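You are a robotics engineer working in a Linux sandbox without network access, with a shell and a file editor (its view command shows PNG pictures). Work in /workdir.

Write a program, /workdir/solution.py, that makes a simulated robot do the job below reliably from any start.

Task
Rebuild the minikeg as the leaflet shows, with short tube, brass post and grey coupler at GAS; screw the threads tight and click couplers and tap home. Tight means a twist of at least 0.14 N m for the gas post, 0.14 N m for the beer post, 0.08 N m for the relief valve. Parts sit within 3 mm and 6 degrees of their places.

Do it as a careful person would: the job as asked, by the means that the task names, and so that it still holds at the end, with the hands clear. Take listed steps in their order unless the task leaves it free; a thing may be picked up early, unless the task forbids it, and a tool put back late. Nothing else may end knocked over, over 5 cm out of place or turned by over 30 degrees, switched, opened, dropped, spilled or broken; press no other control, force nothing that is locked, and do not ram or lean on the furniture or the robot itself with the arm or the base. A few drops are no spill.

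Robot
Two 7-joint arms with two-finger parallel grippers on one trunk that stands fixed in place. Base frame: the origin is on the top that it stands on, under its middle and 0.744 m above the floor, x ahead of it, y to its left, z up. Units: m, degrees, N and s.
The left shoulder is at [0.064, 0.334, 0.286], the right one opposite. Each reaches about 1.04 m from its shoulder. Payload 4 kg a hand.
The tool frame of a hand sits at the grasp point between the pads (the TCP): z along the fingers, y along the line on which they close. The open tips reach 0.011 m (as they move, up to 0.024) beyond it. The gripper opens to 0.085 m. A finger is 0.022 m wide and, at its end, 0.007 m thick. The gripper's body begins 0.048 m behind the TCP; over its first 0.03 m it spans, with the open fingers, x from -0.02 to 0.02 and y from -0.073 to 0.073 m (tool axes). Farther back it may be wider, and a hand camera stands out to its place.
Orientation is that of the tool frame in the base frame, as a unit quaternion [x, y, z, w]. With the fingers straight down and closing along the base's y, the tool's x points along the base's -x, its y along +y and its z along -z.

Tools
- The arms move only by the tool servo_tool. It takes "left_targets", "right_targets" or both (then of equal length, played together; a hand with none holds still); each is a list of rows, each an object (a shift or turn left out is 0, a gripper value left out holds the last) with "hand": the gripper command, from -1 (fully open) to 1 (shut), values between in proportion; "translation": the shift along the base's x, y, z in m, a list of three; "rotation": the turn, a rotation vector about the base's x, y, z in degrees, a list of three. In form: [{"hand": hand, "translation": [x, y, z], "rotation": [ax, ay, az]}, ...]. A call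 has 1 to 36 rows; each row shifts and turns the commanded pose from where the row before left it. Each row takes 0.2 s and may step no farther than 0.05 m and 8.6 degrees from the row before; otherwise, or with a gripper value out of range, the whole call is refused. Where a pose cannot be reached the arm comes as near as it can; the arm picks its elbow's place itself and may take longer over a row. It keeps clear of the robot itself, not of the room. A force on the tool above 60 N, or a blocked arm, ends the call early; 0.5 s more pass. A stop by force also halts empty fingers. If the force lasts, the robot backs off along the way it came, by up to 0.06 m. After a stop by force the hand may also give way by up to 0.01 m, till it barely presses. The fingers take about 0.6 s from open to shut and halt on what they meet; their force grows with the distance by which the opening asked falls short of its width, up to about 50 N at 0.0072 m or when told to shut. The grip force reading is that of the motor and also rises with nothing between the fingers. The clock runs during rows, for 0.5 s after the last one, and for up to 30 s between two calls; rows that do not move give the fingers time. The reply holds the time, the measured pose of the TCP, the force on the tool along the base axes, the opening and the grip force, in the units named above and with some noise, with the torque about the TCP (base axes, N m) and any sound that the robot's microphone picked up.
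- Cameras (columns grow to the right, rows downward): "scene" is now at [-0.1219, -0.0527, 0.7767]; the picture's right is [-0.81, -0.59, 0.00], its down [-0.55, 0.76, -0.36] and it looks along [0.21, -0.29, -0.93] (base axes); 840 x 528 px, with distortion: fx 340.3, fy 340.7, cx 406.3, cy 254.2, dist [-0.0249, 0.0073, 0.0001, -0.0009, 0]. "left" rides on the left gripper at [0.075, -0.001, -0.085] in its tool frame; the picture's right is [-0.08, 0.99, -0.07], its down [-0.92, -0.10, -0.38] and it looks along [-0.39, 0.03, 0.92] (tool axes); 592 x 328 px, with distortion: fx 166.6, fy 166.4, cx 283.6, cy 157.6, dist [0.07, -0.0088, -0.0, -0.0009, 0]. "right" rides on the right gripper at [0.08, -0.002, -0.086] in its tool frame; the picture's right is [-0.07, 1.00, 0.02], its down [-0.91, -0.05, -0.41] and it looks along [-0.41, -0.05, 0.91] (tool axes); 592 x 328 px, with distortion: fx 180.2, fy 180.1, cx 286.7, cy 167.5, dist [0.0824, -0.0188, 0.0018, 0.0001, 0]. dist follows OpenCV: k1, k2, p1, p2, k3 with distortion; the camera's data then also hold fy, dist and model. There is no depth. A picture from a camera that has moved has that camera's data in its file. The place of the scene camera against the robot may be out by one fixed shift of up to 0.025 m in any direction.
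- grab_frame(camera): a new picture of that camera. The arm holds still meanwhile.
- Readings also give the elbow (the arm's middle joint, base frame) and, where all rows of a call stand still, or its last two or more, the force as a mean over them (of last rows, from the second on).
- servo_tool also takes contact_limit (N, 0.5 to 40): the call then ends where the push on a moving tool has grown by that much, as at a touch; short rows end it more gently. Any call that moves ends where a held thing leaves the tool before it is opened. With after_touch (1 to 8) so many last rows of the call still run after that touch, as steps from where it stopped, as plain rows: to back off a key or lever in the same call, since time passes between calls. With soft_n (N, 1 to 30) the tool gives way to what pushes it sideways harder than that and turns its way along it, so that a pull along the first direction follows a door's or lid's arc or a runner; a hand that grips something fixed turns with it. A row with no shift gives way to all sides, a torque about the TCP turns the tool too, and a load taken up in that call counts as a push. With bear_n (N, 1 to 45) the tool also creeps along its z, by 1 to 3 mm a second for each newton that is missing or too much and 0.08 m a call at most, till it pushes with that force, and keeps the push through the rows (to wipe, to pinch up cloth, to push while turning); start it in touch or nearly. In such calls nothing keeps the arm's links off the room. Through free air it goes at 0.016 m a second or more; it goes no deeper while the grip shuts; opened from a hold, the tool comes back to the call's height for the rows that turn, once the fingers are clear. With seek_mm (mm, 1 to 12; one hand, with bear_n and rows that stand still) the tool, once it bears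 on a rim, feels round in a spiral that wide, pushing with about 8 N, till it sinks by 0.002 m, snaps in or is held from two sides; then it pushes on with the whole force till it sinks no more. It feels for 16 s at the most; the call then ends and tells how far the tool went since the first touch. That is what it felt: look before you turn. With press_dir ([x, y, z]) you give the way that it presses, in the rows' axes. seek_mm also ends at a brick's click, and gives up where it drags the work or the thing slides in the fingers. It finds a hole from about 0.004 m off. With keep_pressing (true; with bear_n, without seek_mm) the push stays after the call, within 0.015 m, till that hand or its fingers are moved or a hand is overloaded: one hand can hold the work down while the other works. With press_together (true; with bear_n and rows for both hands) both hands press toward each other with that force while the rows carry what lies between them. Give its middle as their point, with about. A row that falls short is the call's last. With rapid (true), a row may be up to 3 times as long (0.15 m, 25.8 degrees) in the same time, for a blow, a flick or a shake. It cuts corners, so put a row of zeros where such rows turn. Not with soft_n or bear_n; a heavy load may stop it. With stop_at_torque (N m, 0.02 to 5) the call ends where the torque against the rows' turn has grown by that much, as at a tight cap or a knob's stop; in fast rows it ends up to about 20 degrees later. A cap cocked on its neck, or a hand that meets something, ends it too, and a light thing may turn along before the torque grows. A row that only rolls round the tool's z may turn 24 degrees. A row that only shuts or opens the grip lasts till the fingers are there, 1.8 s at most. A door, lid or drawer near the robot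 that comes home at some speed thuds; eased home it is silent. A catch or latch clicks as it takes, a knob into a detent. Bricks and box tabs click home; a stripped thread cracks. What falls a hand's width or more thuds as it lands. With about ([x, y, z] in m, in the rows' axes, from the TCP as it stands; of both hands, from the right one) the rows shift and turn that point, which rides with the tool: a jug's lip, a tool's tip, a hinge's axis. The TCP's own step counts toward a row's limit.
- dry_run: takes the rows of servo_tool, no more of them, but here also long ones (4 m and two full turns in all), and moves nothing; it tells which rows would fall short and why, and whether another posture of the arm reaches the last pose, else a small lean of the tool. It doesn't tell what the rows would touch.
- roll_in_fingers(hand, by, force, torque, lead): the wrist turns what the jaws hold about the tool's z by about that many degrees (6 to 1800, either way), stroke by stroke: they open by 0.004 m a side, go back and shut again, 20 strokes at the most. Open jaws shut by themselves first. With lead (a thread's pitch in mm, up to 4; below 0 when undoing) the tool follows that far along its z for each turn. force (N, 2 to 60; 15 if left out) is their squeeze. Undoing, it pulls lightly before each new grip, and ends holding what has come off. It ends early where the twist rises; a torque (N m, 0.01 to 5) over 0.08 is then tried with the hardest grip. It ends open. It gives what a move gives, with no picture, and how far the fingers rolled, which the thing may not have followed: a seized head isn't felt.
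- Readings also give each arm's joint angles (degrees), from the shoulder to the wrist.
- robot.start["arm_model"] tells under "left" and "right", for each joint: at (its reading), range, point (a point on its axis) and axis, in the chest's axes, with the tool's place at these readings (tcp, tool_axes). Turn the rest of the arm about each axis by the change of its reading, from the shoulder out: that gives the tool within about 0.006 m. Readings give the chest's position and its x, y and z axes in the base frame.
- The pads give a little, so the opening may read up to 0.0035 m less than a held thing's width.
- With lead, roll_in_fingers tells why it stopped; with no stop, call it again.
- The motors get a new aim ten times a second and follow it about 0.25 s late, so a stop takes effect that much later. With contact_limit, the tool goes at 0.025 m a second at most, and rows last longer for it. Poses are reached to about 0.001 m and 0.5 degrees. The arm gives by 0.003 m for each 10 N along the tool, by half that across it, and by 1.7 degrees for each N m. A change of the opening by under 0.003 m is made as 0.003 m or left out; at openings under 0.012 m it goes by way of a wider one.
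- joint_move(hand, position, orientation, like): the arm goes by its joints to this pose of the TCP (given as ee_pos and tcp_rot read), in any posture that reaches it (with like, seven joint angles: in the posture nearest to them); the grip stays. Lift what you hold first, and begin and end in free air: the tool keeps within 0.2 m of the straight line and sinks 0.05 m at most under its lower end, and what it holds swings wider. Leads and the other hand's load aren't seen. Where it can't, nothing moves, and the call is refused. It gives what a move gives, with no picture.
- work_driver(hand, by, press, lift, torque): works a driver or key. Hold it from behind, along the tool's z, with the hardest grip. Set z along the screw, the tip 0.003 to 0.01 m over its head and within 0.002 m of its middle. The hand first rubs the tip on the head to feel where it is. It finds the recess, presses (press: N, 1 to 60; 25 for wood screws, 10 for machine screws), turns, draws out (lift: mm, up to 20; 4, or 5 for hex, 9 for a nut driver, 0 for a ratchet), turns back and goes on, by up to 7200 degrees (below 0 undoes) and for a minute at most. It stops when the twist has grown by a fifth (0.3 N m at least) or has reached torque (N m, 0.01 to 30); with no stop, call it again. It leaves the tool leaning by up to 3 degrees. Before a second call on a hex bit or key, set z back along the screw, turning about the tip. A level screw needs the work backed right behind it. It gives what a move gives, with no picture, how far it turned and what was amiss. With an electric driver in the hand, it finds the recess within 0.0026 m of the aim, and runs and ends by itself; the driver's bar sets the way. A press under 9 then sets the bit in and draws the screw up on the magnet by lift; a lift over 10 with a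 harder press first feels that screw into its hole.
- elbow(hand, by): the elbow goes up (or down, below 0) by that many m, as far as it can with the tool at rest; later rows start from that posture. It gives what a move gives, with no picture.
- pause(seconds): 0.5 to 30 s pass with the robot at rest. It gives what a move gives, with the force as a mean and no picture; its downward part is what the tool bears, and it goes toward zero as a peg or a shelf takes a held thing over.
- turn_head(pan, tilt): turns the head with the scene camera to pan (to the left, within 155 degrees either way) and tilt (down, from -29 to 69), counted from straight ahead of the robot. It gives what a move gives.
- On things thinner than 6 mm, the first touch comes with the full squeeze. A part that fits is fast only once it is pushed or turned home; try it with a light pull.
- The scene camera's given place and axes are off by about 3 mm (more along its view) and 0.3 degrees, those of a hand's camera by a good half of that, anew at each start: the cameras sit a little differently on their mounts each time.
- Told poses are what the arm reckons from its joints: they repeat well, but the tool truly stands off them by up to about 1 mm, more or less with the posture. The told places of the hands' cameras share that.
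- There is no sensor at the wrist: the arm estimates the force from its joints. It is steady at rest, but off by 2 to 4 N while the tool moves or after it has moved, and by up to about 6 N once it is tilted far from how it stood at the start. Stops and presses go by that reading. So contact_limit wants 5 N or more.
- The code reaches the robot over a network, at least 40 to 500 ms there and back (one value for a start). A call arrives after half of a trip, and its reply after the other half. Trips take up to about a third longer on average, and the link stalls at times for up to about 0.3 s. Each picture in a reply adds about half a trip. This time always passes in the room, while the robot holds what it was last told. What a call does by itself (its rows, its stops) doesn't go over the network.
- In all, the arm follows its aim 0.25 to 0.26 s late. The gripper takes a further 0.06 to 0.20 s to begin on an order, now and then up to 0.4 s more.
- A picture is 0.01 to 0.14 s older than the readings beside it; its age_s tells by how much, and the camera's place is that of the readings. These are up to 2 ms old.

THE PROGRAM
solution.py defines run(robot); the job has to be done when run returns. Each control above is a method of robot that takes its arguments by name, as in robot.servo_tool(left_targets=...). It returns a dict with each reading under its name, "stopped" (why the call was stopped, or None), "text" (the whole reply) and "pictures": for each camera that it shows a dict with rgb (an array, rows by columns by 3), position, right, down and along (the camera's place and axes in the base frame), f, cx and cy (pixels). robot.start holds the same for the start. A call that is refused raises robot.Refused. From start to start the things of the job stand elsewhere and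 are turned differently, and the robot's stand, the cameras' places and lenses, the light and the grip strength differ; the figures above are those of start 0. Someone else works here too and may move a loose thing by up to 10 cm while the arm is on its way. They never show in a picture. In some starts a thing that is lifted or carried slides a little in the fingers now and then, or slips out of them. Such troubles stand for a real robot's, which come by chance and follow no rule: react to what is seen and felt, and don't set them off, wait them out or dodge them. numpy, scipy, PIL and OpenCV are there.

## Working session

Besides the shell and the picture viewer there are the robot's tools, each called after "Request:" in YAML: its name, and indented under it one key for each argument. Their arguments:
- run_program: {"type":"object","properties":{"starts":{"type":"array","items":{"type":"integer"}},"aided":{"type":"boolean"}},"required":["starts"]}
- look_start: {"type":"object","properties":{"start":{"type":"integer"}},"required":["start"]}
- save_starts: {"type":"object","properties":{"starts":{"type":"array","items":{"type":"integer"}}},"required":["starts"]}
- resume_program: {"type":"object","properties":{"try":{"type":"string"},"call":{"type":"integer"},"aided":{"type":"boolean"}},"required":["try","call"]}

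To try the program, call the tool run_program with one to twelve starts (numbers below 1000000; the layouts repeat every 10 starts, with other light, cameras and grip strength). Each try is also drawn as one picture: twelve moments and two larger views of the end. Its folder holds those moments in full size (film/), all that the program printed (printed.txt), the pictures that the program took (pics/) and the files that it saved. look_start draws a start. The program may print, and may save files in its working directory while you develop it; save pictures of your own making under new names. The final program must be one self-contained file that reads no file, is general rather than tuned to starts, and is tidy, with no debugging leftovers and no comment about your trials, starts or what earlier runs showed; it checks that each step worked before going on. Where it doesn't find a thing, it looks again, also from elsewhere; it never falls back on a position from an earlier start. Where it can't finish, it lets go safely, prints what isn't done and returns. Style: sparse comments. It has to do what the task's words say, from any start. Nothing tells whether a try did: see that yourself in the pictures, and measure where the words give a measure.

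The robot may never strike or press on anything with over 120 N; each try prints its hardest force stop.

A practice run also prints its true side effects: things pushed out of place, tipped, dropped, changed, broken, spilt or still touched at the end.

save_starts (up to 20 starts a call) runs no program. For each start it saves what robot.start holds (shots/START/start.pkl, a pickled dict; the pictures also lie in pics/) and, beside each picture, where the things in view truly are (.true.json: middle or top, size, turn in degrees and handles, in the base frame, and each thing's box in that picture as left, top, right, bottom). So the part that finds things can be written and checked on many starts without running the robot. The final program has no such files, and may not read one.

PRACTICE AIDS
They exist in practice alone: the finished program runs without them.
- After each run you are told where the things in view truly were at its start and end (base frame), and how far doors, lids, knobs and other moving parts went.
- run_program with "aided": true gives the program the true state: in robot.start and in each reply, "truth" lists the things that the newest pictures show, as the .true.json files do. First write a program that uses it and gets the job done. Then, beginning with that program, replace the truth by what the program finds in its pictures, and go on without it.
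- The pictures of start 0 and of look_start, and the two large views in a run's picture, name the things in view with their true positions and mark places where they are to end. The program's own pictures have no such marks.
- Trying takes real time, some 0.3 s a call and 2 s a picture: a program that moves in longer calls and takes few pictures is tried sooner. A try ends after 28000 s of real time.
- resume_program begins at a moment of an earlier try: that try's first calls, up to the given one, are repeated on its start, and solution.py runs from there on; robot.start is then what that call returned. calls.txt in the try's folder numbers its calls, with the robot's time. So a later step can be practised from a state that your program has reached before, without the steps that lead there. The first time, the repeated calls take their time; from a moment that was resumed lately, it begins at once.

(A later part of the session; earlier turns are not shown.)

```bash
cd /workdir && cat src/10_geometry.py src/20_parts.py src/30_vision.py
```

```text
"""Rebuilds the minikeg: relief valve, dip tubes, poppets, posts, couplers and tap."""
from collections import Counter
from contextlib import suppress
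from copy import copy
from dataclasses import dataclass, replace
from functools import cached_property
from itertools import islice, pairwise

import cv2
import numpy as np
from scipy.sparse.csgraph import dijkstra
from scipy.spatial.transform import Rotation

MM = 0.001
UP = np.array([0.0, 0.0, 1.0])


class Trouble(Exception):
    """A step did not work out, but may be tried again."""


class Refusal(Trouble):
    """The robot would not run a call."""


class Impasse(Exception):
    """The job cannot go on."""


# ---------------------------------------------------------------- geometry

def unit(v):
    v = np.asarray(v, float)
    return v / np.linalg.norm(v, axis=-1, keepdims=True)


def pose(at=(0, 0, 0), turn=(0, 0, 0)):
    """4x4 transform from a position and a rotation vector in radians."""
    T = np.eye(4)
    T[:3, :3] = cv2.Rodrigues(np.asarray(turn, float))[0]
    T[:3, 3] = at
    return T


def spin(axis, degrees):
    return pose(turn=np.radians(degrees) * np.eye(3)['xyz'.index(axis)])


def raised(T, height):
    return pose(height * UP) @ T


def apply(T, points):
    return np.asarray(points, float) @ T[:3, :3].T + T[:3, 3]


def inverse(T):
    return np.linalg.inv(T)


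def turn_between(A, B):
    """Rotation vector that takes the orientation of A to that of B."""
    return Rotation.from_matrix(B[:3, :3] @ A[:3, :3].T).as_rotvec()


def degrees_between(a, b):
    return np.degrees(np.arccos(np.clip(np.dot(unit(a), unit(b)), -1, 1)))


def angle_about(axis, a, b):
    """Radians from a to b round an axis that is square to both."""
    return np.arctan2((np.cross(a, b) * axis).sum(-1), (a * b).sum(-1))


def heading(v):
    return np.degrees(np.arctan2(v[1], v[0]))


def flat_distance(a, b):
    return np.linalg.norm(np.asarray(a)[..., :2] - np.asarray(b)[..., :2], axis=-1)


class Solid:
    """Convex body turned from a profile of (height, radius) pairs in mm."""

    def __init__(self, profile, paint='steel', sides=28, place=np.eye(4), stretch=(1, 1), weight=1.0):
        height, radius = np.array(profile, float).T * MM
        angle = (np.arange(sides) + 0.5) * 2 * np.pi / sides
        radius = radius / np.cos(np.pi / sides) ** (1 if sides < 8 else 0.5)
        ring = np.stack([np.outer(radius, np.cos(angle)) * stretch[0], np.outer(radius, np.sin(angle)) * stretch[1],
                         np.repeat(height[:, None], sides, 1)], -1)
        ring = apply(place, ring)
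        after = np.roll(ring, -1, 1)
        normals = unit(np.cross(after[:-1] - ring[:-1], ring[1:] - ring[:-1])).reshape(-1, 3)
        self.normals = np.vstack([normals, -place[:3, 2], place[:3, 2]])
        anchors = np.vstack([ring[:-1].reshape(-1, 3), ring[0, 0], ring[-1, 0]])
        self.offsets = (self.normals * anchors).sum(1)
        face = np.arange(len(normals)).reshape(-1, sides)
        below = np.vstack([np.full(sides, len(normals)), face])
        above = np.vstack([face, np.full(sides, len(normals) + 1)])
        self.starts = np.vstack([ring.reshape(-1, 3), ring[:-1].reshape(-1, 3)])
        self.ends = np.vstack([after.reshape(-1, 3), ring[1:].reshape(-1, 3)])
        self.left = np.concatenate([below.ravel(), np.roll(face, 1, 1).ravel()])
        self.right = np.concatenate([above.ravel(), face.ravel()])
        self.sharp = (self.normals[self.left] * self.normals[self.right]).sum(1) < 0.75
        self.corners = ring.reshape(-1, 3)
        self.middle = self.corners.mean(0)
        self.paint, self.weight = paint, weight

    def moved(self, T):
        other = copy(self)
        other.starts, other.ends, other.corners, other.middle = (apply(T, p) for p in (self.starts, self.ends, self.corners, self.middle))
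        other.normals = self.normals @ T[:3, :3].T
        other.offsets = self.offsets + other.normals @ T[:3, 3]
        return other

    def crossing(self, eye, points):
        """Where the lines from the eye (0) through the points (1) enter the solid; inf if they miss it."""
        rate = (points - eye) @ self.normals.T
        with np.errstate(divide='ignore', invalid='ignore'):
            t = (self.offsets - self.normals @ eye) / rate
        enter = np.where(rate < 0, t, -np.inf).max(1)
        leave = np.where(rate > 0, t, np.inf).min(1)
        return np.where((enter < leave) & (leave > 0), enter, np.inf)


def box(low, high, **more):
    low, high = np.array(low, float), np.array(high, float)
    centre = pose((low + high) / 2 * [MM, MM, 0])
    place = more.pop('place', np.eye(4)) @ centre
    return Solid([(low[2], 1), (high[2], 1)], sides=4, stretch=(high - low)[:2] / 2, place=place, **more)


def hole(height, radius, **more):
    return Solid([(height - 0.05, radius), (height + 0.05, radius)], 'hole', **more)


def outline(solids, eye, spacing):
    """Visible edges of a body: points, directions, weights, and whether each borders on the background."""
    found = []
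    for index, s in enumerate(solids):
        facing = s.normals @ eye > s.offsets
        rim = facing[s.left] != facing[s.right]
        shown = np.flatnonzero(rim | (facing[s.left] & s.sharp))
        span = s.ends[shown] - s.starts[shown]
        seen = np.linalg.norm(np.cross(span, unit(s.starts[shown] - eye)), axis=1)
        count = np.ceil(seen / spacing + 1e-9).astype(int)
        edge = np.repeat(np.arange(len(shown)), count)
        along = (np.arange(len(edge)) - (np.cumsum(count) - count)[edge] + 0.5) / count[edge]
        found.append(np.column_stack([s.starts[shown][edge] + along[:, None] * span[edge], unit(span)[edge],
                                      (seen / count)[edge] * s.weight, rim[shown][edge], np.full(len(edge), index)]))
    found = np.vstack(found)
    found = found[found[:, 6] > 0.02 * spacing]
    points, owner = found[:, :3], found[:, 8]
    nearest = np.full(len(points), np.inf)
    for index, s in enumerate(solids):
        others = owner != index
        nearest[others] = np.minimum(nearest[others], s.crossing(eye, points[others]))
    keep = nearest > 1 - 1e-5
    outer = (found[:, 7] > 0) & np.isinf(nearest)
    return points[keep], found[keep, 3:6], found[keep, 6], outer[keep]


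# ---------------------------------------------------------------- the kit (sizes in mm, origin at a part's foot)

def post(paint):
    return [Solid([(0, 13), (26, 13)], paint, sides=6), Solid([(26, 12.7), (29, 12.6), (29.6, 11.2)], paint, weight=0.5),
            Solid([(29.6, 7.6), (46.7, 7.6), (48, 6.3)], paint), hole(0, 9.8), hole(48, 4.1)]


def coupler(paint):
    return [Solid([(0, 14.4), (38.6, 14.4), (42, 11.9)], paint), Solid([(3, 16.5), (10.2, 16.5)], paint), hole(0, 10.2)]


def tube(length):
    return [Solid([(length - 1.3, 8), (length, 8)]), Solid([(0, 4.3), (length - 1.3, 4.3)]), hole(length, 3.5)]


def pipe(start, end, radius, **more):
    """A steel pipe between two points (x, z)."""
    out, up = np.subtract(end, start)
    place = pose([start[0] * MM, 0, start[1] * MM]) @ spin('y', np.degrees(np.arctan2(out, up)))
    return Solid([(0, radius), (np.hypot(out, up), radius)], place=place, **more)


SHAPES = {
    'relief valve': [Solid([(8.8, 10), (26, 10), (27, 9)], 'red'), Solid([(0, 4.3), (8.8, 4.3)], 'brass', weight=1.5),
                     Solid([(27, 2.2), (29, 2.2)], 'pin', weight=0.5)],
    'short tube': tube(44),
    'long tube': tube(127),
    'poppet': [Solid([(7.5, 5.9), (20, 6.1)]), Solid([(20, 2.9), (39.5, 2.9), (41, 1.8)]), Solid([(0, 2.8), (7.5, 2.8)], weight=0.5)],
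    'gas post': post('brass'),
    'beer post': post('steel'),
    'gas coupler': coupler('grey') + [pipe((14.3, 30), (35.5, 30), 3.6, weight=1.5)],
    'beer coupler': coupler('black') + [hole(42, 5.5)],
    'tap': [Solid([(15, 9.9), (38.7, 9.9), (41, 7.5)]), Solid([(41, 4), (69.4, 7), (73, 5.5)], 'blue'),
            Solid([(0, 5), (15, 5)], weight=0.3), pipe((9.8, 30.3), (39.7, 30.3), 3.5), pipe((39.7, 30.3), (46, 21), 3.5, weight=0.5)],
}

POSTS = ('gas post', 'beer post')
LENGTH = {kind: max(s.corners[:, 2].max() for s in solids if s.paint != 'hole') for kind, solids in SHAPES.items()}

# How a part can rest: its tilt, its roll about its own axis, and the turn after which it looks the same.
RESTS = {
    'relief valve': [(90, 0, 360), (0, 0, 0), (180, 0, 0)],
    'short tube': [(0, 0, 0), (84.6, 0, 360), (180, 0, 0)],
    'long tube': [(88.2, 0, 360), (0, 0, 0)],
    'poppet': [(0, 0, 0), (90, 0, 360)],
    'gas post': [(90, 0, 360), (0, 0, 60), (180, 0, 60)],
    'beer post': [(90, 0, 360), (0, 0, 60), (180, 0, 60)],
    'gas coupler': [(93.5, 73, 360), (93.5, -73, 360), (0, 0, 360), (180, 0, 360)],
    'beer coupler': [(93.9, 0, 360), (0, 0, 0), (180, 0, 0)],
    'tap': [(90, 82, 360), (90, -82, 360), (0, 0, 360)],
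}


def resting(kind, tilt, roll):
    """Pose of a part that rests on z = 0 with its middle over the origin."""
    T = spin('y', tilt) @ spin('z', roll) @ pose([0, 0, -LENGTH[kind] / 2])
    return raised(T, -min(apply(T, s.corners)[:, 2].min() for s in SHAPES[kind] if s.paint != 'hole'))


# How deep a part may stand in a block's hole.
SINKS = {'relief valve': 8.8 * MM, 'short tube': 42 * MM, 'long tube': 125 * MM, 'poppet': 7.5 * MM, 'tap': 15 * MM}

PORTS = {'GAS': np.array([-58, 0, 0]) * MM, 'BEER': np.array([58, 0, 0]) * MM, 'lid': np.array([0, -32, 0]) * MM}


def port(name, paint):
    place = pose(PORTS[name])
    return [Solid([(141.4, 16), (142.2, 16)], paint, place=place),
            Solid([(142.2, 9.15), (152.3, 9.15), (153.4, 8)], place=place, weight=0.3), hole(152, 5.3, place=place)]


KEG_RADIUS, KEG_TOP, BOSS_TOP = 96 * MM, 142 * MM, 153.4
KEG_PORTS = port('GAS', 'red') + port('BEER', 'blue')
KEG_BODY = [Solid([(9, 94.5), (123, 94.5), (141.2, 83)], sides=48, weight=0.3), Solid([(0, 96), (9, 96)], 'black', 48, weight=0.3)]
KEG_LID = [Solid([(141.2, 1), (142, 1)], stretch=(32, 56), weight=0.3), hole(152, 5, place=pose(PORTS['lid']))]
KEG = KEG_BODY + KEG_PORTS + KEG_LID
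BAIL = [pipe(a, b, 2.3).moved(pose(0.15 * UP) @ spin('x', -90)) for a, b in pairwise([(-20, 3), (-15.5, 46), (15.5, 46), (20, 3)])]

TABLE = np.array([0.75, 1.4])
LEAFLET = [box([-1, -210, 0], [0, 210, 305], place=spin('y', -30)), box([-193, -210, 0], [-2, 210, 1])]
BLOCKS = np.array([[190, 60, 40], [190, 60, 20], [190, 20, 60], [190, 40, 60]]) * MM


# ---------------------------------------------------------------- pictures

BINS = 12


def sample(image, uv):
    count = uv.size // 2
    flat = np.zeros(((count // 1024 + 1) * 1024, 2), np.float32)
    flat[:count] = uv.reshape(-1, 2)
    values = cv2.remap(image, flat.reshape(-1, 1024, 2), None, cv2.INTER_LINEAR)
    return values.reshape(len(flat), -1)[:count].reshape(uv.shape[:-1] + image.shape[2:])


def blur(image, sigma):
    return cv2.GaussianBlur(image, (0, 0), sigma)


class View:
    """A picture with its camera, its colour edges and the solids known to hide parts of it."""

    def __init__(self, picture, tool=None):
        u, _, vt = np.linalg.svd(np.column_stack([picture['right'], picture['down'], picture['along']]))
        self.T = pose(picture['position'])
        self.T[:3, :3] = u @ vt
        self.tool = tool
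        self.focal = np.array([picture['f'], picture.get('fy', picture['f'])], float)
        self.centre = np.array([picture['cx'], picture['cy']], float)
        self.dist = np.array(picture.get('dist', np.zeros(5)), float)
        self.rgb = np.asarray(picture['rgb'], np.float32)[..., :3]
        self.size = np.array(self.rgb.shape[1::-1])
        self.usable = np.zeros(self.rgb.shape[:2], np.float32)
        self.usable[3:-3, 3:-3] = 1
        self.widest = np.linalg.norm(self.undistort(np.array([[0, 0], [1, 0], [0, 1], [1, 1]]) * self.size), axis=1).max()
        self.tensor = self.edge_tensor()

    @property
    def eye(self):
        return self.T[:3, 3]

    def edge_tensor(self):
        """Per pixel, the xx, xy and yy energy of sharp colour edges in units of the picture's grain."""
        mix = np.array([[1, 1, 1], [1, -1, 0], [1, 1, -2]], np.float32) / np.sqrt([[3], [2], [6]], dtype=np.float32)
        image = self.rgb @ mix.T
        level = np.sqrt(blur(image[..., 0], 5) + 25)[..., None]

        def slopes(sigma):
            smooth = blur(image, sigma)
            return [cv2.Sobel(smooth, cv2.CV_32F, *d, ksize=1) / level for d in ((1, 0), (0, 1))]
        (gx, gy), (wx, wy) = slopes(0.9), slopes(3.0)
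        grain = np.median(np.hypot(gx - wx, gy - wy).reshape(-1, 3), axis=0)
        grain = np.hypot(grain, np.array([0.11, 0.04, 0.04], np.float32))
        gx, gy, wx, wy = gx / grain, gy / grain, wx / grain, wy / grain
        tensor = np.stack([(gx * gx).sum(2), (gx * gy).sum(2), (gy * gy).sum(2)], -1)
        broad = np.sqrt((wx * wx + wy * wy).sum(2) / (tensor[..., 0] + tensor[..., 2] + 1e-6))
        return tensor * (np.clip(1.1 - broad, 0, 0.7) ** 2 / 0.49)[..., None]

    def undistort(self, uv):
        K = np.array([[self.focal[0], 0, self.centre[0]], [0, self.focal[1], self.centre[1]], [0, 0, 1]])
        uv = np.asarray(uv, float).reshape(-1, 1, 2)
        return cv2.undistortPointsIter(uv, K, self.dist, None, None, (3, 40, 1e-6)).reshape(-1, 2)

    def rays(self, uv):
        flat = self.undistort(uv)
        return unit(np.column_stack([flat, np.ones(len(flat))]) @ self.T[:3, :3].T)

    def at_height(self, uv, z):
        rays = self.rays(uv)
        return self.eye + rays * (z - self.eye[2]) / np.minimum(rays[:, 2:], -1e-3)

    def project(self, points):
        local = (np.asarray(points, float) - self.eye) @ self.T[:3, :3]
        depth = np.maximum(local[..., 2], np.hypot(local[..., 0], local[..., 1]) / (1.15 * self.widest) + 1e-9)
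        x, y = local[..., 0] / depth, local[..., 1] / depth
        k1, k2, p1, p2, k3 = self.dist
        r2 = x * x + y * y
        gain = 1 + r2 * (k1 + r2 * (k2 + r2 * k3))
        bent = np.stack([x * gain + 2 * p1 * x * y + p2 * (r2 + 2 * x * x),
                         y * gain + 2 * p2 * x * y + p1 * (r2 + 2 * y * y)], -1)
        return np.where((depth > local[..., 2])[..., None], -1e3, bent * self.focal + self.centre)

    def mask(self, obstacles, level):
        """Marks as unusable the pixels in which one of the obstacles hides that level."""
        columns, rows = -(-self.size // 4)
        far = self.at_height(np.stack(np.meshgrid(np.arange(columns), np.arange(rows)), -1) * 4 + 1.5, level)
        hidden = np.any([o.hides(self.eye, far) for o in obstacles] + [np.zeros(len(far))], axis=0).reshape(rows, columns).astype(np.float32)
        self.usable[cv2.resize(hidden, None, fx=4, fy=4)[:self.size[1], :self.size[0]] > 0.2] = 0

    def erase(self, solids, T):
        """Marks as unusable the edges of a known body."""
        for uv in self.edges_of(solids, T, 1.0)[1]:
            cv2.circle(self.usable, np.round(uv).astype(int).tolist(), 2, 0, -1)

    def shows(self, points, within=np.inf):
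        """Whether each point is in plain sight, and no farther off than that."""
        return (sample(self.usable, self.project(points)) > 0.9) & (np.linalg.norm(points - self.eye, axis=-1) < within)

    def scale(self, point):
        """Pixels a metre at this point."""
        return self.focal[0] / max((point - self.eye) @ self.T[:3, 2], 0.02)

    def edges_of(self, solids, T, step=2.0):
        """A body's outline in this picture: points on the body, pixels, normals, weights, outer or not."""
        scale = self.scale(apply(T, solids[0].middle))
        points, directions, weights, outer = outline(solids, apply(inverse(T), self.eye), step / scale)
        uv = self.project(apply(T, points))
        along = self.project(apply(T, points + 1e-5 * directions)) - uv
        normals = unit(along[:, ::-1] * [1, -1] + 1e-12)
        return points, uv, normals, weights * scale * np.where(outer, 1, 0.6), outer

    def strength(self, uv, normals):
        """Strength of the edges at these pixels that run across the normals."""
        xx, xy, yy = np.moveaxis(sample(self.tensor, uv), -1, 0)
        nx, ny = normals[..., 0], normals[..., 1]
        return np.sqrt(np.maximum((xx - yy) * (nx * nx - ny * ny) + 4 * xy * nx * ny, 0))

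    @cached_property
    def evidence(self):
        """For each of BINS directions of the normal, how much each pixel speaks for an edge (below zero: against)."""
        grid = np.stack(np.meshgrid(*map(np.arange, self.size)), -1).astype(np.float32)
        xx, xy, yy = np.moveaxis(self.tensor, -1, 0)
        maps = []
        for angle in np.arange(BINS) * np.pi / BINS:
            energy = np.maximum((xx - yy) * np.cos(2 * angle) + 2 * xy * np.sin(2 * angle), 0).astype(np.float32)
            normal = np.float32([np.cos(angle), np.sin(angle)])
            beside = np.maximum(*(cv2.remap(energy, grid + s * normal, None, cv2.INTER_LINEAR) for s in (-1, 1)))
            ridge = (energy >= beside) * energy / (energy + 12)
            maps.append(np.minimum(3.2 * blur(ridge, 1.2), 1) - 1.2 * blur(ridge, 5) - 0.2)
        return np.array(maps, np.float16)

    def votes(self, uv, normals):
        """The evidence for edges at these pixels."""
        u, v = (np.clip(uv[..., i] + 0.5, 0, self.size[i] - 1).astype(int) for i in (0, 1))
        direction = np.round(np.arctan2(normals[..., 1], normals[..., 0]) * BINS / np.pi).astype(int) % BINS
        pixel = v * self.size[0] + u
        return self.evidence.take(direction * self.usable.size + pixel) * self.usable.take(pixel)

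    def nearest_edges(self, uv, normals, reach):
        """Offset along each normal to the likeliest edge, and how sure that edge is (0 to 1)."""
        offsets = np.arange(-np.ceil(reach) - 0.5, np.ceil(reach) + 0.6, 0.5)
        profile = self.strength(uv[:, None] + offsets[:, None] * normals[:, None], normals[:, None])
        before, peak, after = profile[:, :-2], profile[:, 1:-1], profile[:, 2:]
        where = offsets[1:-1] + 0.25 * (after - before) / np.maximum(2 * peak - before - after, 1e-6)
        sure = np.where((peak > before) & (peak >= after), peak ** 2 / (peak ** 2 + 12), 0)
        best = (sure * np.exp(-(np.clip(where, -99, 99) / reach) ** 2)).argmax(1)[:, None]
        sure = np.take_along_axis(sure, best, 1)[:, 0]
        return np.where(sure > 0, np.take_along_axis(where, best, 1)[:, 0], 0), sure


def refine(sights, spread, reaches=(4, 3, 2, 1.5, 1.2)):
    """Fits x to the edges, held near zero by its spread. A sight is a view, a body's solids and its pose as a function of x."""
    spread = np.asarray(spread, float)
    x = np.zeros(len(spread))
    for reach in reaches:
        rows, misses, trust = [], [], []
        for view, solids, place in sights:
            points, uv, normals, weights, _ = view.edges_of(solids, place(x))
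            offset, sure = view.nearest_edges(uv, normals, reach)
            moved = view.project([apply(place(x + dx), points) for dx in np.diag(spread * 1e-3)]) - uv
            rows.append(1e3 * (moved * normals).sum(-1).T)
            misses.append(offset)
            trust.append(sure * weights * (sample(view.usable, uv) > 0.9))
        J, miss, trust = np.vstack(rows), np.concatenate(misses), np.concatenate(trust)
        step = np.zeros(len(x))
        for width in (reach, reach / 2, reach / 3):
            w = 0.5 * trust / (1 + ((miss - J @ step) / width) ** 2)
            step = np.linalg.solve(J.T * w @ J + np.eye(len(x)), J.T * w @ miss - x / spread)
        x = x + step * spread
    return x


def support(views, solids, T):
    """Share of a body's visible outline that lies on edges, and the visible length in pixels."""
    gained = total = 0.0
    for view in views:
        _, uv, normals, weights, _ = view.edges_of(solids, T)
        offset, sure = view.nearest_edges(uv, normals, 1.5)
        weights = weights * (sample(view.usable, uv) > 0.9)
        gained += weights @ (sure * np.exp(-(offset / 1.2) ** 2))
        total += weights.sum()
    return gained / (total + 1e-9), total


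def best_shift(views, solids, T, shifts):
    """The best of some small shifts of a body, with its vote."""
    total = np.zeros(len(shifts))
    for view in views:
        points, uv, normals, weights, _ = view.edges_of(solids, T, 3.0)
        points = apply(T, np.vstack([solids[0].middle, points]))
        rates = (view.project(points + MM * np.eye(3)[:, None]) - view.project(points)) / MM
        moved = view.project(points[0] + shifts) - view.project(points[0])
        total += view.votes(uv + moved[:, None] + np.tensordot(shifts, rates[:, 1:] - rates[:, :1], 1), normals) @ weights
    return total.max(), pose(shifts[total.argmax()]) @ T


def disc(radius, step):
    """Level shifts that fill a circle."""
    line = np.arange(-(radius // step), radius // step + 1) * step
    shifts = np.stack(np.meshgrid(line, line, [0.0]), -1).reshape(-1, 3)
    return shifts[np.linalg.norm(shifts, axis=1) <= radius]


def colour(views, solids, T, paint):
    """Median colour of what the views show of a body's solids of that paint."""
    seen = [np.zeros((0, 3))]
    for view in views:
        eye = apply(inverse(T), view.eye)
        for solid in solids:
            if solid.paint == paint:
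                points = solid.middle + (solid.corners - solid.middle) * np.array([0.3, 0.55, 0.8])[:, None, None]
                points = points.reshape(-1, 3)
                first = np.argmin([s.crossing(eye, points) for s in solids], axis=0) == solids.index(solid)
                uv = view.project(apply(T, points[first]))
                seen.append(sample(view.rgb, uv)[sample(view.usable, uv) > 0.9])
    seen = np.vstack(seen)
    return np.median(seen, axis=0) if len(seen) else np.full(3, 128.0)
```

```bash
cd /workdir && cat src/50_scene.py src/55_match.py
```

```text
# ---------------------------------------------------------------- what is known of the room

@dataclass(eq=False)
class Part:
    """A part of the kit: its pose, how deep it stands in a hole, and how well the pictures bear it out."""
    kind: str
    T: np.ndarray
    buried: float = 0.0
    share: float = 0.0
    evidence: float = 0.0
    yellow: float = 0.0

    @cached_property
    def solids(self):
        return SHAPES[self.kind] + [Solid([(-1, 17), (self.buried / MM, 17)], 'hole', weight=0)] * bool(self.buried)

    @property
    def middle(self):
        return apply(self.T, [0, 0, LENGTH[self.kind] / 2])

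    @property
    def spine(self):
        return apply(self.T, np.outer(np.linspace(0.1, 0.9, 5), LENGTH[self.kind] * UP))

    @property
    def foot(self):
        """Height of the lowest point."""
        return min(apply(self.T, s.corners)[:, 2].min() for s in SHAPES[self.kind] if s.paint != 'hole')

    def obstacles(self, margin=0.0):
        found = []
        for solid in SHAPES[self.kind]:
            if solid.paint != 'hole':
                axis = solid.normals[-1]
                along = (solid.corners - solid.middle) @ axis
                radius = np.linalg.norm(solid.corners - solid.middle - along[:, None] * axis, axis=1).max()
                ends = [solid.middle + s * axis for s in (along.min() - margin, along.max() + margin)]
                found.append(rod(*apply(self.T, ends), radius + margin))
        return found


@dataclass(frozen=True)
class Seat:
    """Where a part goes. The heights are those of its foot in the keg's frame (mm): clear of what it
    goes over, on the rim if it misses, resting loose in the seat, and home."""
    kind: str
    port: str
    clear: float
    rim: float
    rests: float
    home: float
    turn: float = 0.0

    def at(self, scene, height, turn=0.0):
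        return scene.keg @ pose(PORTS[self.port] + height * MM * UP) @ spin('z', self.turn + turn)


STEPS = [Seat('relief valve', 'lid', 153.4, 153.4, 149.8, 144.5),
         Seat('short tube', 'GAS', 153.4, 153.4, 112, 112), Seat('long tube', 'BEER', 153.4, 153.4, 29, 29),
         Seat('poppet', 'GAS', 156.2, 156.2, 148.7, 148.7), Seat('poppet', 'BEER', 156.2, 156.2, 148.7, 148.7),
         Seat('gas post', 'GAS', 190, 153.4, 149, 143), Seat('beer post', 'BEER', 190, 153.4, 149, 143),
         Seat('gas coupler', 'GAS', 191, 191, 174.4, 173, 90), Seat('beer coupler', 'BEER', 191, 191, 174.4, 173),
         Seat('tap', 'BEER', 215, 215, 202, 200.6, -90)]
TWISTS = {'relief valve': 0.12, 'gas post': 0.2, 'beer post': 0.2}
PUSH_FITS = ('gas coupler', 'beer coupler', 'tap')


class Scene:
    """The furniture, the loose parts, and for each filled seat its part's pose in the keg's frame."""

    def __init__(self):
        self.table_z = 0.0
        self.table = self.leaflet = self.keg = None
        self.blocks, self.loose, self.fitted, self.unknown = [], [], {}, []

    def inside_table(self, points):
        """How far the points lie inside the table's edges."""
        return (TABLE / 2 - np.abs(apply(inverse(self.table), points)[..., :2])).min(-1)

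    def fill(self, seat, T):
        self.fitted[seat] = inverse(self.keg) @ T

    def empty_seats(self):
        return [seat for seat in STEPS if seat not in self.fitted]

    def below(self, seat):
        """The filled seats at a seat's port."""
        return [other for other in self.fitted if other.port == seat.port]

    def unsecured(self):
        """The seats whose parts merely rest there."""
        return [seat for seat in self.fitted if seat.home == seat.rests and seat == self.below(seat)[-1]]

    def fitted_parts(self, skip=()):
        return [Part(seat.kind, self.keg @ T) for seat, T in self.fitted.items() if seat not in skip]

    def keg_solids(self):
        return KEG + [solid.moved(T) for seat, T in self.fitted.items() for solid in SHAPES[seat.kind]]

    def furniture(self):
        found = list(self.blocks)
        if self.leaflet is not None:
            found += [Obstacle(self.leaflet @ pose([-0.077, 0, 0.132]) @ spin('y', -30), np.array([0.01, 0.22, 0.162])),
                      Obstacle(self.leaflet @ pose([-0.15, 0, 0.1]), np.array([0.05, 0.222, 0.1]))]
        if self.keg is not None:
            found += [column(self.keg[:3, 3], KEG_RADIUS, 0.14), column(self.keg[:3, 3], 0.05, 0.15)]
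        return found

    def obstacles(self, skip=()):
        found = self.furniture() + self.unknown
        if self.leaflet is not None:
            back = np.sign(self.table[:3, 0] @ -self.leaflet[:3, 0])
            found.append(Obstacle(self.table @ pose([back * (TABLE[0] / 2 + 0.48), 0, 0]), np.array([0.5, 2, 2])))
        return found + [o for part in self.loose + self.fitted_parts(skip) if part not in skip for o in part.obstacles(1.5 * MM)]

    def bodies(self):
        """The solids and poses of the table, the blocks and the keg."""
        slab = Obstacle(raised(self.table, -MM), np.array([*TABLE / 2, MM]))
        return [([box(-b.half / MM, b.half / MM)], b.T) for b in [slab] + self.blocks] + [(KEG + BAIL, self.keg)]

    def ground(self, point):
        """The spot under a point on the table, on a block or on the keg."""
        tops = [o.T[2, 3] + o.half[2] for o in self.blocks + [column(self.keg[:3, 3], 0.085, KEG_TOP)]
                if o.distance(np.array([*point[:2], o.T[2, 3]])) < 0]
        return np.array([*point[:2], max([self.table_z] + [top for top in tops if top < point[2]])])


SWEEP_RANGE = 0.38


def sight_angle(picture, tool):
    """Degrees between the tool's z and the middle of the free part of a hand camera's picture."""
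    along = tool[:3, :3].T @ picture['along']
    upper_edge = np.degrees(np.arctan2(-along[0], along[2]) - np.arctan(picture['cy'] / picture['f']))
    return max((upper_edge + 33) / 2, 10)


class Eyes:
    """Takes pictures, and moves a hand to where its camera sees a point."""

    def __init__(self, link, arms, planner):
        self.link, self.arms, self.planner, self.scene = link, arms, planner, planner.scene
        start = link.robot.start['pictures']
        self.mount = {arm: apply(inverse(arm.tool), start[arm.name]['position']) for arm in arms}
        self.sight = {arm: sight_angle(start[arm.name], arm.tool) for arm in arms}
        self.frame = {arm: View(start[arm.name], arm.tool) for arm in arms}
        for arm in arms:
            self.frame[arm].mask(finger_boxes(arm.tool, arm.opening), 0)

    def picture(self, camera):
        return self.link.call('grab_frame', camera=camera)['pictures'][camera]

    def from_head(self, pan):
        self.link.call('turn_head', pan=pan, tilt=66)
        view = View(self.picture('scene'))
        view.mask(MAST[:3] + [o for arm in self.arms for o in arm.limbs()], 0)
        return view

    def from_hand(self, arm, level):
        """A picture of things at that height."""
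        view = View(self.picture(arm.name), arm.tool)
        view.T = arm.tool @ arm.camera_fix @ inverse(arm.tool) @ view.T
        robot = finger_boxes(arm.tool, arm.opening) + arm.limbs()[:2] + self.planner.other(arm).limbs() + MAST[:3]
        load = Part(arm.load.kind, arm.tool @ arm.load.T).obstacles(2 * MM) if arm.load else []
        view.mask(robot + load + self.scene.furniture(), level)
        view.arm = arm
        return view

    def park(self, arm):
        if np.linalg.norm(arm.tool[:3, 3] - arm.rest) > 0.02:
            ways = self.planner.approaches(arm, [from_above(arm.rest, a) for a in range(0, 360, 30)], arm.opening, 0, arm.load)
            if not any(self.planner.travel(arm, way.hover) for way in ways[:4]):
                raise Trouble(f'no way to rest the {arm.name} arm')

    def go(self, ways):
        """Takes the first of the ways to whose hover a path leads."""
        for way in ways[:4]:
            self.park(self.planner.other(way.arm))
            with suppress(Refusal):
                if self.planner.travel(way.arm, way.hover):
                    return way
        raise Trouble('no clear path')

    def viewpoints(self, arm, point, distance, slant, unlike=()):
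        """Ways to poses from which a hand camera sees a point, slant degrees off the vertical."""
        sight = spin('y', -self.sight[arm])[:3, 2]
        goals = []
        for direction in range(0, 360, 30):
            T = from_above([0, 0, 0], direction) @ spin('y', min(self.sight[arm] - slant, 0))
            eye = point - distance * T[:3, :3] @ sight
            blocked = any(o.hides(eye, point[None])[0] for o in self.scene.furniture() + MAST[:3] if o.distance(point) > 0.003)
            if not blocked and all(degrees_between(eye - point, view.eye - point) > 22 for view in unlike):
                goals.append(pose(eye - T[:3, :3] @ self.mount[arm]) @ T)
        return self.planner.approaches(arm, goals, arm.opening, 0, arm.load)

    def look(self, point, distance, slant, arms=None, unlike=()):
        """A picture of a point from about that distance, unlike the views given."""
        point = np.asarray(point, float)
        for farther, angle in ((0, slant), (0.035, slant), (0.035, 15), (0.08, 25), (0.08, 40), (0.15, 25), (0.15, 45), (0.25, 45)):
            ways = [w for arm in arms or self.arms for w in self.viewpoints(arm, point, distance + farther, angle, unlike)]
            with suppress(Trouble):
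                way = self.go(sorted(ways, key=lambda w: w.cost + 0.7 * flat_distance(w.arm.tool[:3, 3], point)))
                return self.from_hand(way.arm, point[2])
        raise Trouble('no viewpoint in reach')

    def sweep(self, centre, radius, views=(), least=5):
        """Pictures that, with those given, show the table round a place twice over."""
        scene, views = self.scene, list(views)
        fixtures = scene.furniture() + MAST[:3] + [column(arm.base, 0.05, 0.33) for arm in self.arms]
        points = disc(radius, 0.03) + [*centre[:2], scene.table_z + 0.01]
        points = points[(scene.inside_table(points) > 0.01) & np.all([o.distance(points) > 0.012 for o in fixtures], 0)]
        stations = [from_above(spot + [*centre[:2], scene.table_z + 0.19], a) for spot in disc(radius + 0.1, 0.1) for a in range(0, 360, 60)]
        options = []
        for arm in self.arms:
            for way in self.planner.approaches(arm, stations, arm.opening, 0, arm.load):
                seen = self.frame[arm].shows(apply(self.frame[arm].tool @ inverse(way.goal), points), SWEEP_RANGE)
                for fixture in fixtures:
                    seen[seen] = ~fixture.hides(apply(way.goal, self.mount[arm]), points[seen])
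                options.append((way, seen))
        times = sum((view.shows(points, SWEEP_RANGE) for view in views), np.zeros(len(points)))
        while True:
            wanted = np.maximum(2 - times, 0) ** 2
            options = [(way, seen) for way, seen in options if wanted @ seen >= least]
            if not options:
                return views
            options.sort(key=lambda option: wanted @ option[1] / (1.5 + option[0].cost + self.effort(option[0])))
            way, seen = options.pop()
            try:
                self.go([way])
                views.append(self.from_hand(way.arm, scene.table_z))
                times += np.maximum(views[-1].shows(points, SWEEP_RANGE), 0.5 * seen)
            except Trouble:
                options = [option for option in options if option[0].arm is not way.arm or np.abs(option[0].hover - way.hover)[:4].max() > 0.5]

    def handiest(self, goals, opening, lift):
        """The ways of both arms to some tool poses, the handiest first."""
        ways = [way for arm in self.arms for way in self.planner.approaches(arm, goals, opening, lift)]
        return sorted(ways, key=lambda way: way.cost + self.effort(way) + degrees_between(way.goal[:3, 2], -UP) / 15)

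    def effort(self, way):
        """Roughly, the radians that the arms have to turn for a way."""
        other = self.planner.other(way.arm)
        return np.abs(way.hover - way.arm.joints).max() + 3 * np.linalg.norm(other.tool[:3, 3] - other.rest)


# ---------------------------------------------------------------- telling parts from pictures

# For each paint, a mix of the logarithms of red, green and blue, and how much it at least exceeds that of the surroundings.
PAINTS = {'red': ([1, -1, 0], 0.4), 'blue': ([-1, 0, 1], 0.4), 'brass': ([0, 1, -1], 0.22), 'steel': ([0, -1, 1], -0.22),
          'black': ([-1 / 3] * 3, 0.3), 'grey': ([1 / 3] * 3, -0.3)}
SURE, FOUND, GONE = 0.5, 0.34, 0.22


def tint(views, part, paint):
    """Logarithm of the colour of the part's solids of that paint, against that of the surroundings."""
    points = part.middle + disc(0.06, 0.01)
    around = np.vstack([sample(view.rgb, view.project(points[view.shows(points)])) for view in views] + [[110, 110, 110]])
    return np.log((colour(views, part.solids, part.T, paint) + 5) / (np.median(around, axis=0) + 5))


def paint_margin(views, part, paint):
    """By how much the part's solids of that paint look the part; below zero if they do not."""
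    mix, least = PAINTS[paint]
    return tint(views, part, paint) @ mix - least


def polish(views, part, shift=2 * MM, rise=0.5 * MM):
    """The part with its pose fitted to the edges, and with the evidence for it."""
    about = pose(part.middle)
    start = inverse(about) @ part.T

    def place(x):
        return about @ pose(x[:3]) @ spin('z', x[3]) @ start
    T = place(refine([(view, part.solids, place) for view in views], [shift, shift, rise, 6], (3, 2, 1.5, 1.2)))
    share, length = support(views, part.solids, T)
    paints = {solid.paint for solid in part.solids} & set(PAINTS)
    off_colour = sum(np.clip(0.075 - paint_margin(views, replace(part, T=T), paint) / 2, 0, 0.15) for paint in paints)
    yellow = tint(views, replace(part, T=T), part.solids[0].paint) @ PAINTS['brass'][0]
    return replace(part, T=T, share=share - off_colour / 2, evidence=length * (share - off_colour - 0.25), yellow=yellow)


def stances(kinds, spot, depth=0.0):
    """The ways in which parts can rest on a spot, or stand in a hole that deep; each with the turn after which it looks the same."""
    if depth:
        sinks = {kind: min(SINKS[kind], depth) for kind in kinds if kind in SINKS}
        return [(Part(kind, pose(spot - sink * UP), sink), 360 * (kind == 'tap')) for kind, sink in sinks.items()]
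    return [(Part(kind, pose(spot) @ resting(kind, tilt, roll)), period) for kind in kinds for tilt, roll, period in RESTS[kind]]


def turned_tries(views, part, yaws, shifts):
    """The part at each of these turns with its best shift, the highest vote first."""
    about = pose(part.middle)
    tries = [best_shift(views, part.solids, about @ spin('z', yaw) @ inverse(about) @ part.T, shifts) for yaw in yaws]
    return [(vote, replace(part, T=T)) for vote, T in sorted(tries, key=lambda t: -t[0])]


def recognise(views, options, radius):
    """The likeliest poses, within a radius, of parts in the stances given."""
    pixel = 1 / max(view.scale(options[0][0].middle) for view in views)
    guesses = []
    for part, period in options:
        step = np.clip(np.degrees(8 * pixel / LENGTH[part.kind]), 4, 12)
        tries = turned_tries(views, part, np.arange(0, max(period, 1), step), disc(radius, 1.8 * pixel))
        unlike = [t for t in tries if np.linalg.norm(turn_between(t[1].T, tries[0][1].T)) > 0.6]
        for _, rough in tries[:2] + unlike[:1]:
            guesses += turned_tries(views, rough, step * np.linspace(-0.5, 0.5, 5 if period else 1), disc(3 * pixel, 0.7 * pixel))[:1]
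    guesses.sort(key=lambda guess: -guess[0])
    return sorted((polish(views, part) for _, part in guesses[:10]), key=lambda part: -part.evidence)


def in_doubt(guesses):
    """Whether another kind of part, or one that points another way, explains the pictures almost as well."""
    best = guesses[0]
    return any(other.evidence > 0.8 * best.evidence and (other.kind != best.kind or degrees_between(other.T[:3, 2], best.T[:3, 2]) > 30)
               for other in guesses)
```

```bash
cd /workdir && cat src/60_survey.py
```

```text
# ---------------------------------------------------------------- looking round

BUSY = 1.15


@dataclass(eq=False)
class Site:
    """Where a part may be: within a radius of a spot, in a hole that deep, or in a seat; and how likely that is."""
    spot: np.ndarray
    radius: float
    promise: float
    depth: float = 0.0
    seat: Seat = None

    @property
    def wide(self):
        return self.radius > 0.1

    def obstacle(self, kinds):
        if self.wide:
            return column(self.spot, self.radius, 0.05)
        height = max(LENGTH[part.kind] - part.buried for part, _ in stances([*kinds, 'poppet'], self.spot, self.depth))
        return column(self.spot, max(self.radius, 0.045), height)


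class Survey:
    """Finds the keg, the furniture and the parts, and finds them again when they have moved."""

    def __init__(self, eyes):
        self.eyes, self.arms, self.planner, self.scene = eyes, eyes.arms, eyes.planner, eyes.scene
        self.leads, self.barren, self.sweeps_left = [], [], 2

    def room(self):
        eyes, scene = self.eyes, self.scene
        behind = Obstacle(pose([-0.7, 0, 0]), np.array([0.5, 2, 2]))
        scene.unknown = [behind, column([0, 0, 0], 2, 0.26)]
        for arm in self.arms:
            eyes.park(arm)
        overviews = [eyes.from_head(pan) for pan in (-50, 50, 0)]
        sightings = [find_keg(view, KEG, np.array([0.3, 0, 0]), (0.5, 0.9), 0.015) for view in overviews]
        share, rough = max(sightings, key=lambda sighting: sighting[0])
        for spot in np.array([[0.3, -0.3, 0], [0.3, 0, 0], [0.3, 0.3, 0], [0.3, -0.6, 0], [0.3, 0.6, 0]]):
            if share < 0.42:
                share, rough = find_keg(eyes.look(spot + KEG_TOP * UP, 0.3, 15), KEG, spot, (0.35, 0.35), 0.01)
        if share < 0.42:
            raise Impasse('the keg is not in sight')
        scene.keg = raised(rough, -rough[2, 3])
        scene.unknown = [behind] + [Obstacle(pose(scene.keg[:3, 3]) @ spin('z', turn) @ pose([1.2, 0, 0]), np.array([1, 2, 0.28]))
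                                    for turn in range(0, 360, 90)]
        views = self.calibrate()
        for view, (share, T) in zip(overviews, sightings):
            view.T = pose((scene.keg - (T if share > 0.42 else rough))[:3, 3]) @ view.T
        for view in views + overviews:
            view.mask(scene.furniture(), scene.table_z)
        for _ in range(4):
            scene.table = find_table(views + overviews, scene, [arm.base for arm in self.arms])
            share, leaflet = find_leaflet(views + overviews, scene)
            if share > 0.45:
                break
            views.append(eyes.look(scene.keg[:3, 3], 0.45, 25, unlike=views[-2:]))
        else:
            raise Impasse('the leaflet is not in sight')
        scene.leaflet = leaflet
        scene.unknown = [column([0, 0, scene.table_z], 2, 0.135)]
        views = eyes.sweep(scene.keg[:3, 3], 0.53, views, 12)
        scene.blocks = find_blocks(views, scene)
        self.leads = self.holes() + self.busy_sites(views, Site(scene.keg[:3, 3], 0.51, 0))
        self.search()

    def calibrate(self):
        """Fits the keg's pose and the true places of the hands' cameras to views from all round and to a touch."""
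        scene, views, poses = self.scene, [], []
        for arm in self.arms:
            taken = []
            for slant in (15, 15, 35, 35):
                try:
                    taken.append(self.eyes.look(scene.keg[:3, 3] + 0.16 * UP, 0.18, slant, [arm], taken))
                except Trouble:
                    continue
                share, T = find_keg(taken[-1], KEG, scene.keg[:3, 3], (0.16, 0.16), 0.01)
                if share > 0.4:
                    views.append(taken[-1])
                    poses.append(T)
        if len(views) < 3:
            raise Trouble('the hands do not see the keg')
        scene.keg = min(poses, key=lambda T: sum(np.abs(T - other).sum() for other in poses)).copy()
        scene.keg[:3, 3] = np.median([T[:3, 3] for T in poses], axis=0)

        def keg(x):
            return pose(x[:3]) @ scene.keg @ spin('z', x[3])

        def fix(x, arm):
            return pose(*x[4:].reshape(2, 2, 3)[self.arms.index(arm)])

        def adjust(height_spread):
            sights = [(v, KEG_PORTS, lambda x, v=v: v.tool @ inverse(v.tool @ fix(x, v.arm)) @ keg(x)) for v in views]
            return refine(sights, [0.005, 0.005, height_spread, 1] + [0.003] * 12, (6, 5, 4, 3, 2, 1.5, 1.2, 1.2))
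        scene.keg = keg(adjust(0.01))
        felt = self.touch([apply(scene.keg, PORTS[name] + BOSS_TOP * MM * UP) for name in ('GAS', 'BEER')])
        if np.isinf(felt):
            raise Trouble('the keg is not where it was seen')
        scene.keg[2, 3] = felt - BOSS_TOP * MM
        x = adjust(0.1 * MM)
        scene.keg, scene.table_z = keg(x), keg(x)[2, 3]
        for view in views:
            view.arm.camera_fix = fix(x, view.arm)
            view.T = view.tool @ view.arm.camera_fix @ inverse(view.tool) @ view.T
        return views

    def touch(self, tops):
        """Height felt with shut fingers about one of some points; minus infinity if nothing is there."""
        goals = [from_above(top + (tip_reach(0) + 7 * MM) * UP, a) for top in tops for a in range(0, 360, 30)]
        way = self.eyes.go(self.eyes.handiest(goals, WIDE, 0.025))
        arm = way.arm
        arm.set_opening(0)
        height = arm.tool[2, 3] - tip_reach(0) if arm.feel(way.goal) and arm.lower(15 * MM) else -np.inf
        arm.rise(0.035)
        arm.set_opening(WIDE)
        return height

    def needed(self):
        """The kinds of parts that must be lying about."""
        accounted = [*self.scene.fitted] + [arm.load for arm in self.arms if arm.load]
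        return Counter(seat.kind for seat in STEPS) - Counter(thing.kind for thing in accounted)

    def missing(self):
        return list((self.needed() - Counter(part.kind for part in self.scene.loose)).elements())

    def note(self, part):
        """Adds a loose part; of too many alike, the least certain is dropped. Of two posts, the yellower is the brass one."""
        loose = self.scene.loose
        loose.append(part)
        kinds = POSTS if part.kind in POSTS else [part.kind]
        alike = sorted((other for other in loose if other.kind in kinds), key=lambda other: (other.share < SURE, -other.evidence))
        if len(alike) > sum(self.needed()[kind] for kind in kinds):
            loose.remove(alike.pop())
        if len(alike) == len(kinds) == 2:
            for other, kind in zip(sorted(alike, key=lambda other: -other.yellow), POSTS):
                loose[loose.index(other)] = replace(other, kind=kind)

    def holes(self):
        return [Site(apply(block.T, [x, 0, block.half[2]]), 0.005, 2 if block.half[2] > 0.015 else 0.2, 2 * block.half[2] - 4 * MM)
                for block in self.scene.blocks if block.half[1] > block.half[2] for x in (-0.062, 0, 0.062)]

    def busy_sites(self, views, area):
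        """The spots in an area that look as if a part lay there, and a few that might."""
        scene = self.scene
        known = [o for part in scene.loose if part.share > SURE for o in part.obstacles(5 * MM)]
        for view in views:
            view.mask(scene.furniture() + known, scene.table_z)
        spots = busy_spots(views, scene, scene.blocks + [arm.plate for arm in self.arms] + known)
        sites = [Site(spot, 0.028, min(score, BUSY)) for score, spot in spots if flat_distance(spot, area.spot) < area.radius + 0.04
                 and not (area.promise and any(np.linalg.norm(spot - other) < 0.02 for other in self.barren))]
        return sites[:min(sum(site.promise == BUSY for site in sites), len(self.missing())) + 3]

    def lose(self, spot):
        """Notes that a part has gone astray near a spot: on the table, on a block or the keg, in a hole or in its seat."""
        scene = self.scene
        perches = self.holes() + [Site(apply(block.T, block.half * UP), 0.095, 0) for block in scene.blocks]
        perches += [Site(seat.at(scene, seat.rests)[:3, 3], 0.004, 0, seat=seat) for seat in scene.empty_seats()[:1]]
        for site in perches + [Site(apply(scene.keg, KEG_TOP * UP), 0.085, 0)]:
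            apart = max(flat_distance(site.spot, spot) - site.radius, site.radius / 10)
            if apart < 0.03 + site.radius:
                self.leads.append(replace(site, promise=BUSY - 0.002 - apart))
        spot = np.array([*spot[:2], scene.table_z])
        self.leads += [Site(spot, 0.16, BUSY - 0.02), Site(spot, 0.32, 0.9)]

    def search(self):
        """Follows the leads, the likeliest first and the whole table last, till all parts are accounted for."""
        scene = self.scene
        site = Site(scene.table[:3, 3], 0.8, 0)
        self.leads += [site] * (self.sweeps_left > 0)
        sought = self.missing()
        try:
            while self.leads:
                unsure = [part.kind for part in scene.loose if part.share < SURE and part.kind in sought]
                site = max(self.leads, key=lambda lead: lead.promise - 0.01 * flat_distance(lead.spot, site.spot))
                if not (kinds := self.missing() + unsure * int(site.promise > 0.95)):
                    break
                scene.unknown = [lead.obstacle(kinds) for lead in self.leads if lead.promise or len(self.leads) == 1]
                self.leads.remove(site)
                with suppress(Trouble):
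                    self.follow(site, kinds)
        finally:
            self.leads, self.barren, scene.unknown = [], [], []

    def follow(self, site, kinds):
        scene = self.scene
        if site.wide:
            views = self.eyes.sweep(site.spot, site.radius, least=5 if site.promise else 10)
            self.sweeps_left -= not site.promise
            self.review(views)
            self.leads += self.busy_sites(views, site)
        elif site.seat and site.seat.home == site.seat.rests:
            scene.unknown = []
            if site.seat.kind in self.missing() and self.feels_seated(site.seat):
                scene.fill(site.seat, site.seat.at(scene, site.seat.home))
        elif site.radius > 0.05 or all(o.distance(site.spot + 0.012 * UP) > 0.01 for part in scene.loose for o in part.obstacles()):
            if part := self.examine(site, kinds + [part.kind for part in scene.loose if not part.buried and site.promise == BUSY]):
                return self.note(part)
            self.barren.append(site.spot)
            if site.promise > BUSY and not site.depth:
                self.lose(site.spot)
            elif site.promise == BUSY:
                self.leads.append(Site(site.spot, 0.16, BUSY - 0.02))

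    def examine(self, site, kinds):
        """The part, of one of these kinds, that close-ups show at a site."""
        scene = self.scene
        options, views = stances(sorted(set(kinds)), site.spot, site.depth), []
        aim = site.spot + (0.03 if site.depth else 0.015) * UP
        known = [o for part in scene.loose + scene.fitted_parts() * (not site.seat) for o in part.obstacles(2 * MM)]
        solid = known + scene.furniture() * int(site.spot[2] < scene.table_z + MM)

        def possible(part):
            borne = site.depth or site.seat or abs(scene.ground(part.middle)[2] - site.spot[2]) < 3 * MM
            return borne and all(o.distance(part.spine).min() > 0 for o in solid)
        for slant in (15, 35, 35, 15) if options else ():
            views.append(self.eyes.look(aim, max(0.145, 2 * site.radius), slant, unlike=views))
            views[-1].mask(known, site.spot[2])
            for body in scene.bodies():
                views[-1].erase(*body)
            if len(views) > 1:
                guesses = list(filter(possible, recognise(views, options, site.radius)))
                share = guesses and min(guesses[0].share, support(views[-1:], guesses[0].solids, guesses[0].T)[0] + 0.1)
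                if not share or share < GONE:
                    break
                if share > FOUND and guesses[0].evidence > 35 and (len(views) == 4 or share > SURE and not in_doubt(guesses)):
                    return guesses[0]
        return None

    def review(self, views):
        """Forgets the loose parts that the views show to be gone."""
        for part in list(self.scene.loose):
            near = [view for view in views if view.shows(part.middle[None], 0.25)[0]]
            if near:
                T = best_shift(near, part.solids, part.T, disc(3 * MM, MM))[1]
                share, length = support(near, part.solids, T)
                if share < GONE and length > 60:
                    self.doubt(part)

    def doubt(self, part):
        """Has a part looked for afresh, beginning where it was thought to be."""
        if part in self.scene.loose:
            self.scene.loose.remove(part)
        hole = [site for site in self.holes() if flat_distance(site.spot, part.middle) < 0.01]
        self.leads.append(replace(hole[0], promise=2) if hole else Site(self.scene.ground(part.middle), 0.02, 2))

    def confirm(self, arm, part):
        """Corrects a loose part's pose by a picture from the hand that is about to take it."""
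        view = self.eyes.from_hand(arm, part.middle[2])
        self.review([view])
        if part not in self.scene.loose:
            raise Trouble(f'the {part.kind} is no longer where it was')
        part.T = polish([view], replace(part, T=best_shift([view], part.solids, part.T, disc(3 * MM, 0.6 * MM))[1]), MM, 0.1 * MM).T

    def sight_keg(self, view):
        """Corrects the keg's pose by a picture; tells whether it still stands about there."""
        scene, solids = self.scene, self.scene.keg_solids()
        rough = best_shift([view], solids, scene.keg, disc(5 * MM, MM))[1]
        T = fit_level([view], solids, rough, [2 * MM, 2 * MM, 0.01 * MM, 0.5], (3, 2, 1.5, 1.2))
        if support([view], solids, T)[0] < 0.38:
            return False
        scene.keg = T
        return True

    def follow_keg(self):
        """Finds the keg again after it has been moved."""
        scene, views = self.scene, []
        for _ in range(3):
            views.append(self.eyes.look(scene.keg[:3, 3] + 0.16 * UP, 0.25, 25, unlike=views))
            share, T = find_keg(views[-1], scene.keg_solids(), scene.keg[:3, 3], (0.16, 0.16), 0.01 * MM)
            if share > 0.38:
                scene.keg = T
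                return
        raise Trouble('the keg is not in sight')

    def look_at_keg(self, point, unlike):
        view = self.eyes.look(point, 0.17, 30, unlike=unlike)
        if not self.sight_keg(view):
            self.follow_keg()
        return view

    def shows_seated(self, view, seat):
        """Whether a picture shows a poppet's stem at its seat, or a tube's flange over the dark hole of its boss."""
        if seat.kind == 'poppet':
            stem = SHAPES['poppet'][1:2]
            vote, T = best_shift([view], stem, seat.at(self.scene, seat.home), disc(1.6 * MM, 0.5 * MM))
            return view.shows(apply(T, stem[0].corners)).mean() > 0.45 and vote > 0.17 * support([view], stem, T)[1]
        mouth = disc(8 * MM, 0.7 * MM)
        points, radii = apply(seat.at(self.scene, BOSS_TOP), mouth), np.linalg.norm(mouth, axis=1)
        light = sample(view.rgb, view.project(points)).mean(1)
        return view.shows(points).all() and np.percentile(light[radii < 4.5 * MM], 75) > 0.7 * np.median(light[radii > 6 * MM])

    def feels_seated(self, seat):
        top = apply(seat.at(self.scene, seat.home), LENGTH[seat.kind] * UP)
        return abs(self.touch([top]) - top[2] - MM) < 2.5 * MM

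    def is_seated(self, seat, views):
        """Whether an unsecured part is in its seat: by these pictures, else by closer ones, else by touch."""
        if any(self.shows_seated(view, seat) for view in views):
            return True
        closer = []
        for _ in range(2):
            closer.append(self.look_at_keg(seat.at(self.scene, 170)[:3, 3], closer))
            if self.shows_seated(closer[-1], seat):
                return True
        return self.feels_seated(seat)

    def audit(self, views=()):
        for seat in self.scene.unsecured():
            if not self.is_seated(seat, views):
                print(f'The {seat.kind} is missing from the {seat.port} port')
                del self.scene.fitted[seat]
                self.lose(seat.at(self.scene, 0)[:3, 3])

    def spout_error(self, seat):
        """Degrees by which a fitted part is turned from its place."""
        views = []
        for _ in range(2):
            views.append(self.look_at_keg(seat.at(self.scene, seat.home + 30)[:3, 3], views))
        part = turned_tries(views, Part(seat.kind, seat.at(self.scene, seat.home)), range(0, 360, 4), disc(2 * MM, 0.7 * MM))[0][1]
        return heading((inverse(seat.at(self.scene, 0)) @ part.T)[:3, 0])

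    def sag(self, arm):
        """How much farther out along its axis than thought the hand's camera shows what the hand holds."""
        view, T = View(self.eyes.picture(arm.name)), arm.tool @ inverse(arm.camera_fix) @ arm.load.T
        half, tip = arm.opening / 2 / MM, tip_reach(arm.opening) / MM
        pads = [box([-11, y - 4, tip - 45], [11, y + 4, tip], place=inverse(arm.load.T), weight=0) for y in (-half - 4, half + 4)]
        solids = SHAPES[arm.load.kind] + pads
        rough = best_shift([view], solids, T, np.outer(np.arange(-4, 12, 0.4) * MM, -T[:3, 2]))[1]
        fine = refine([(view, solids, lambda x: rough @ pose(x * UP))], [MM], (2, 1.5, 1.2))[0]
        return -(inverse(T) @ rough)[2, 3] - fine
```

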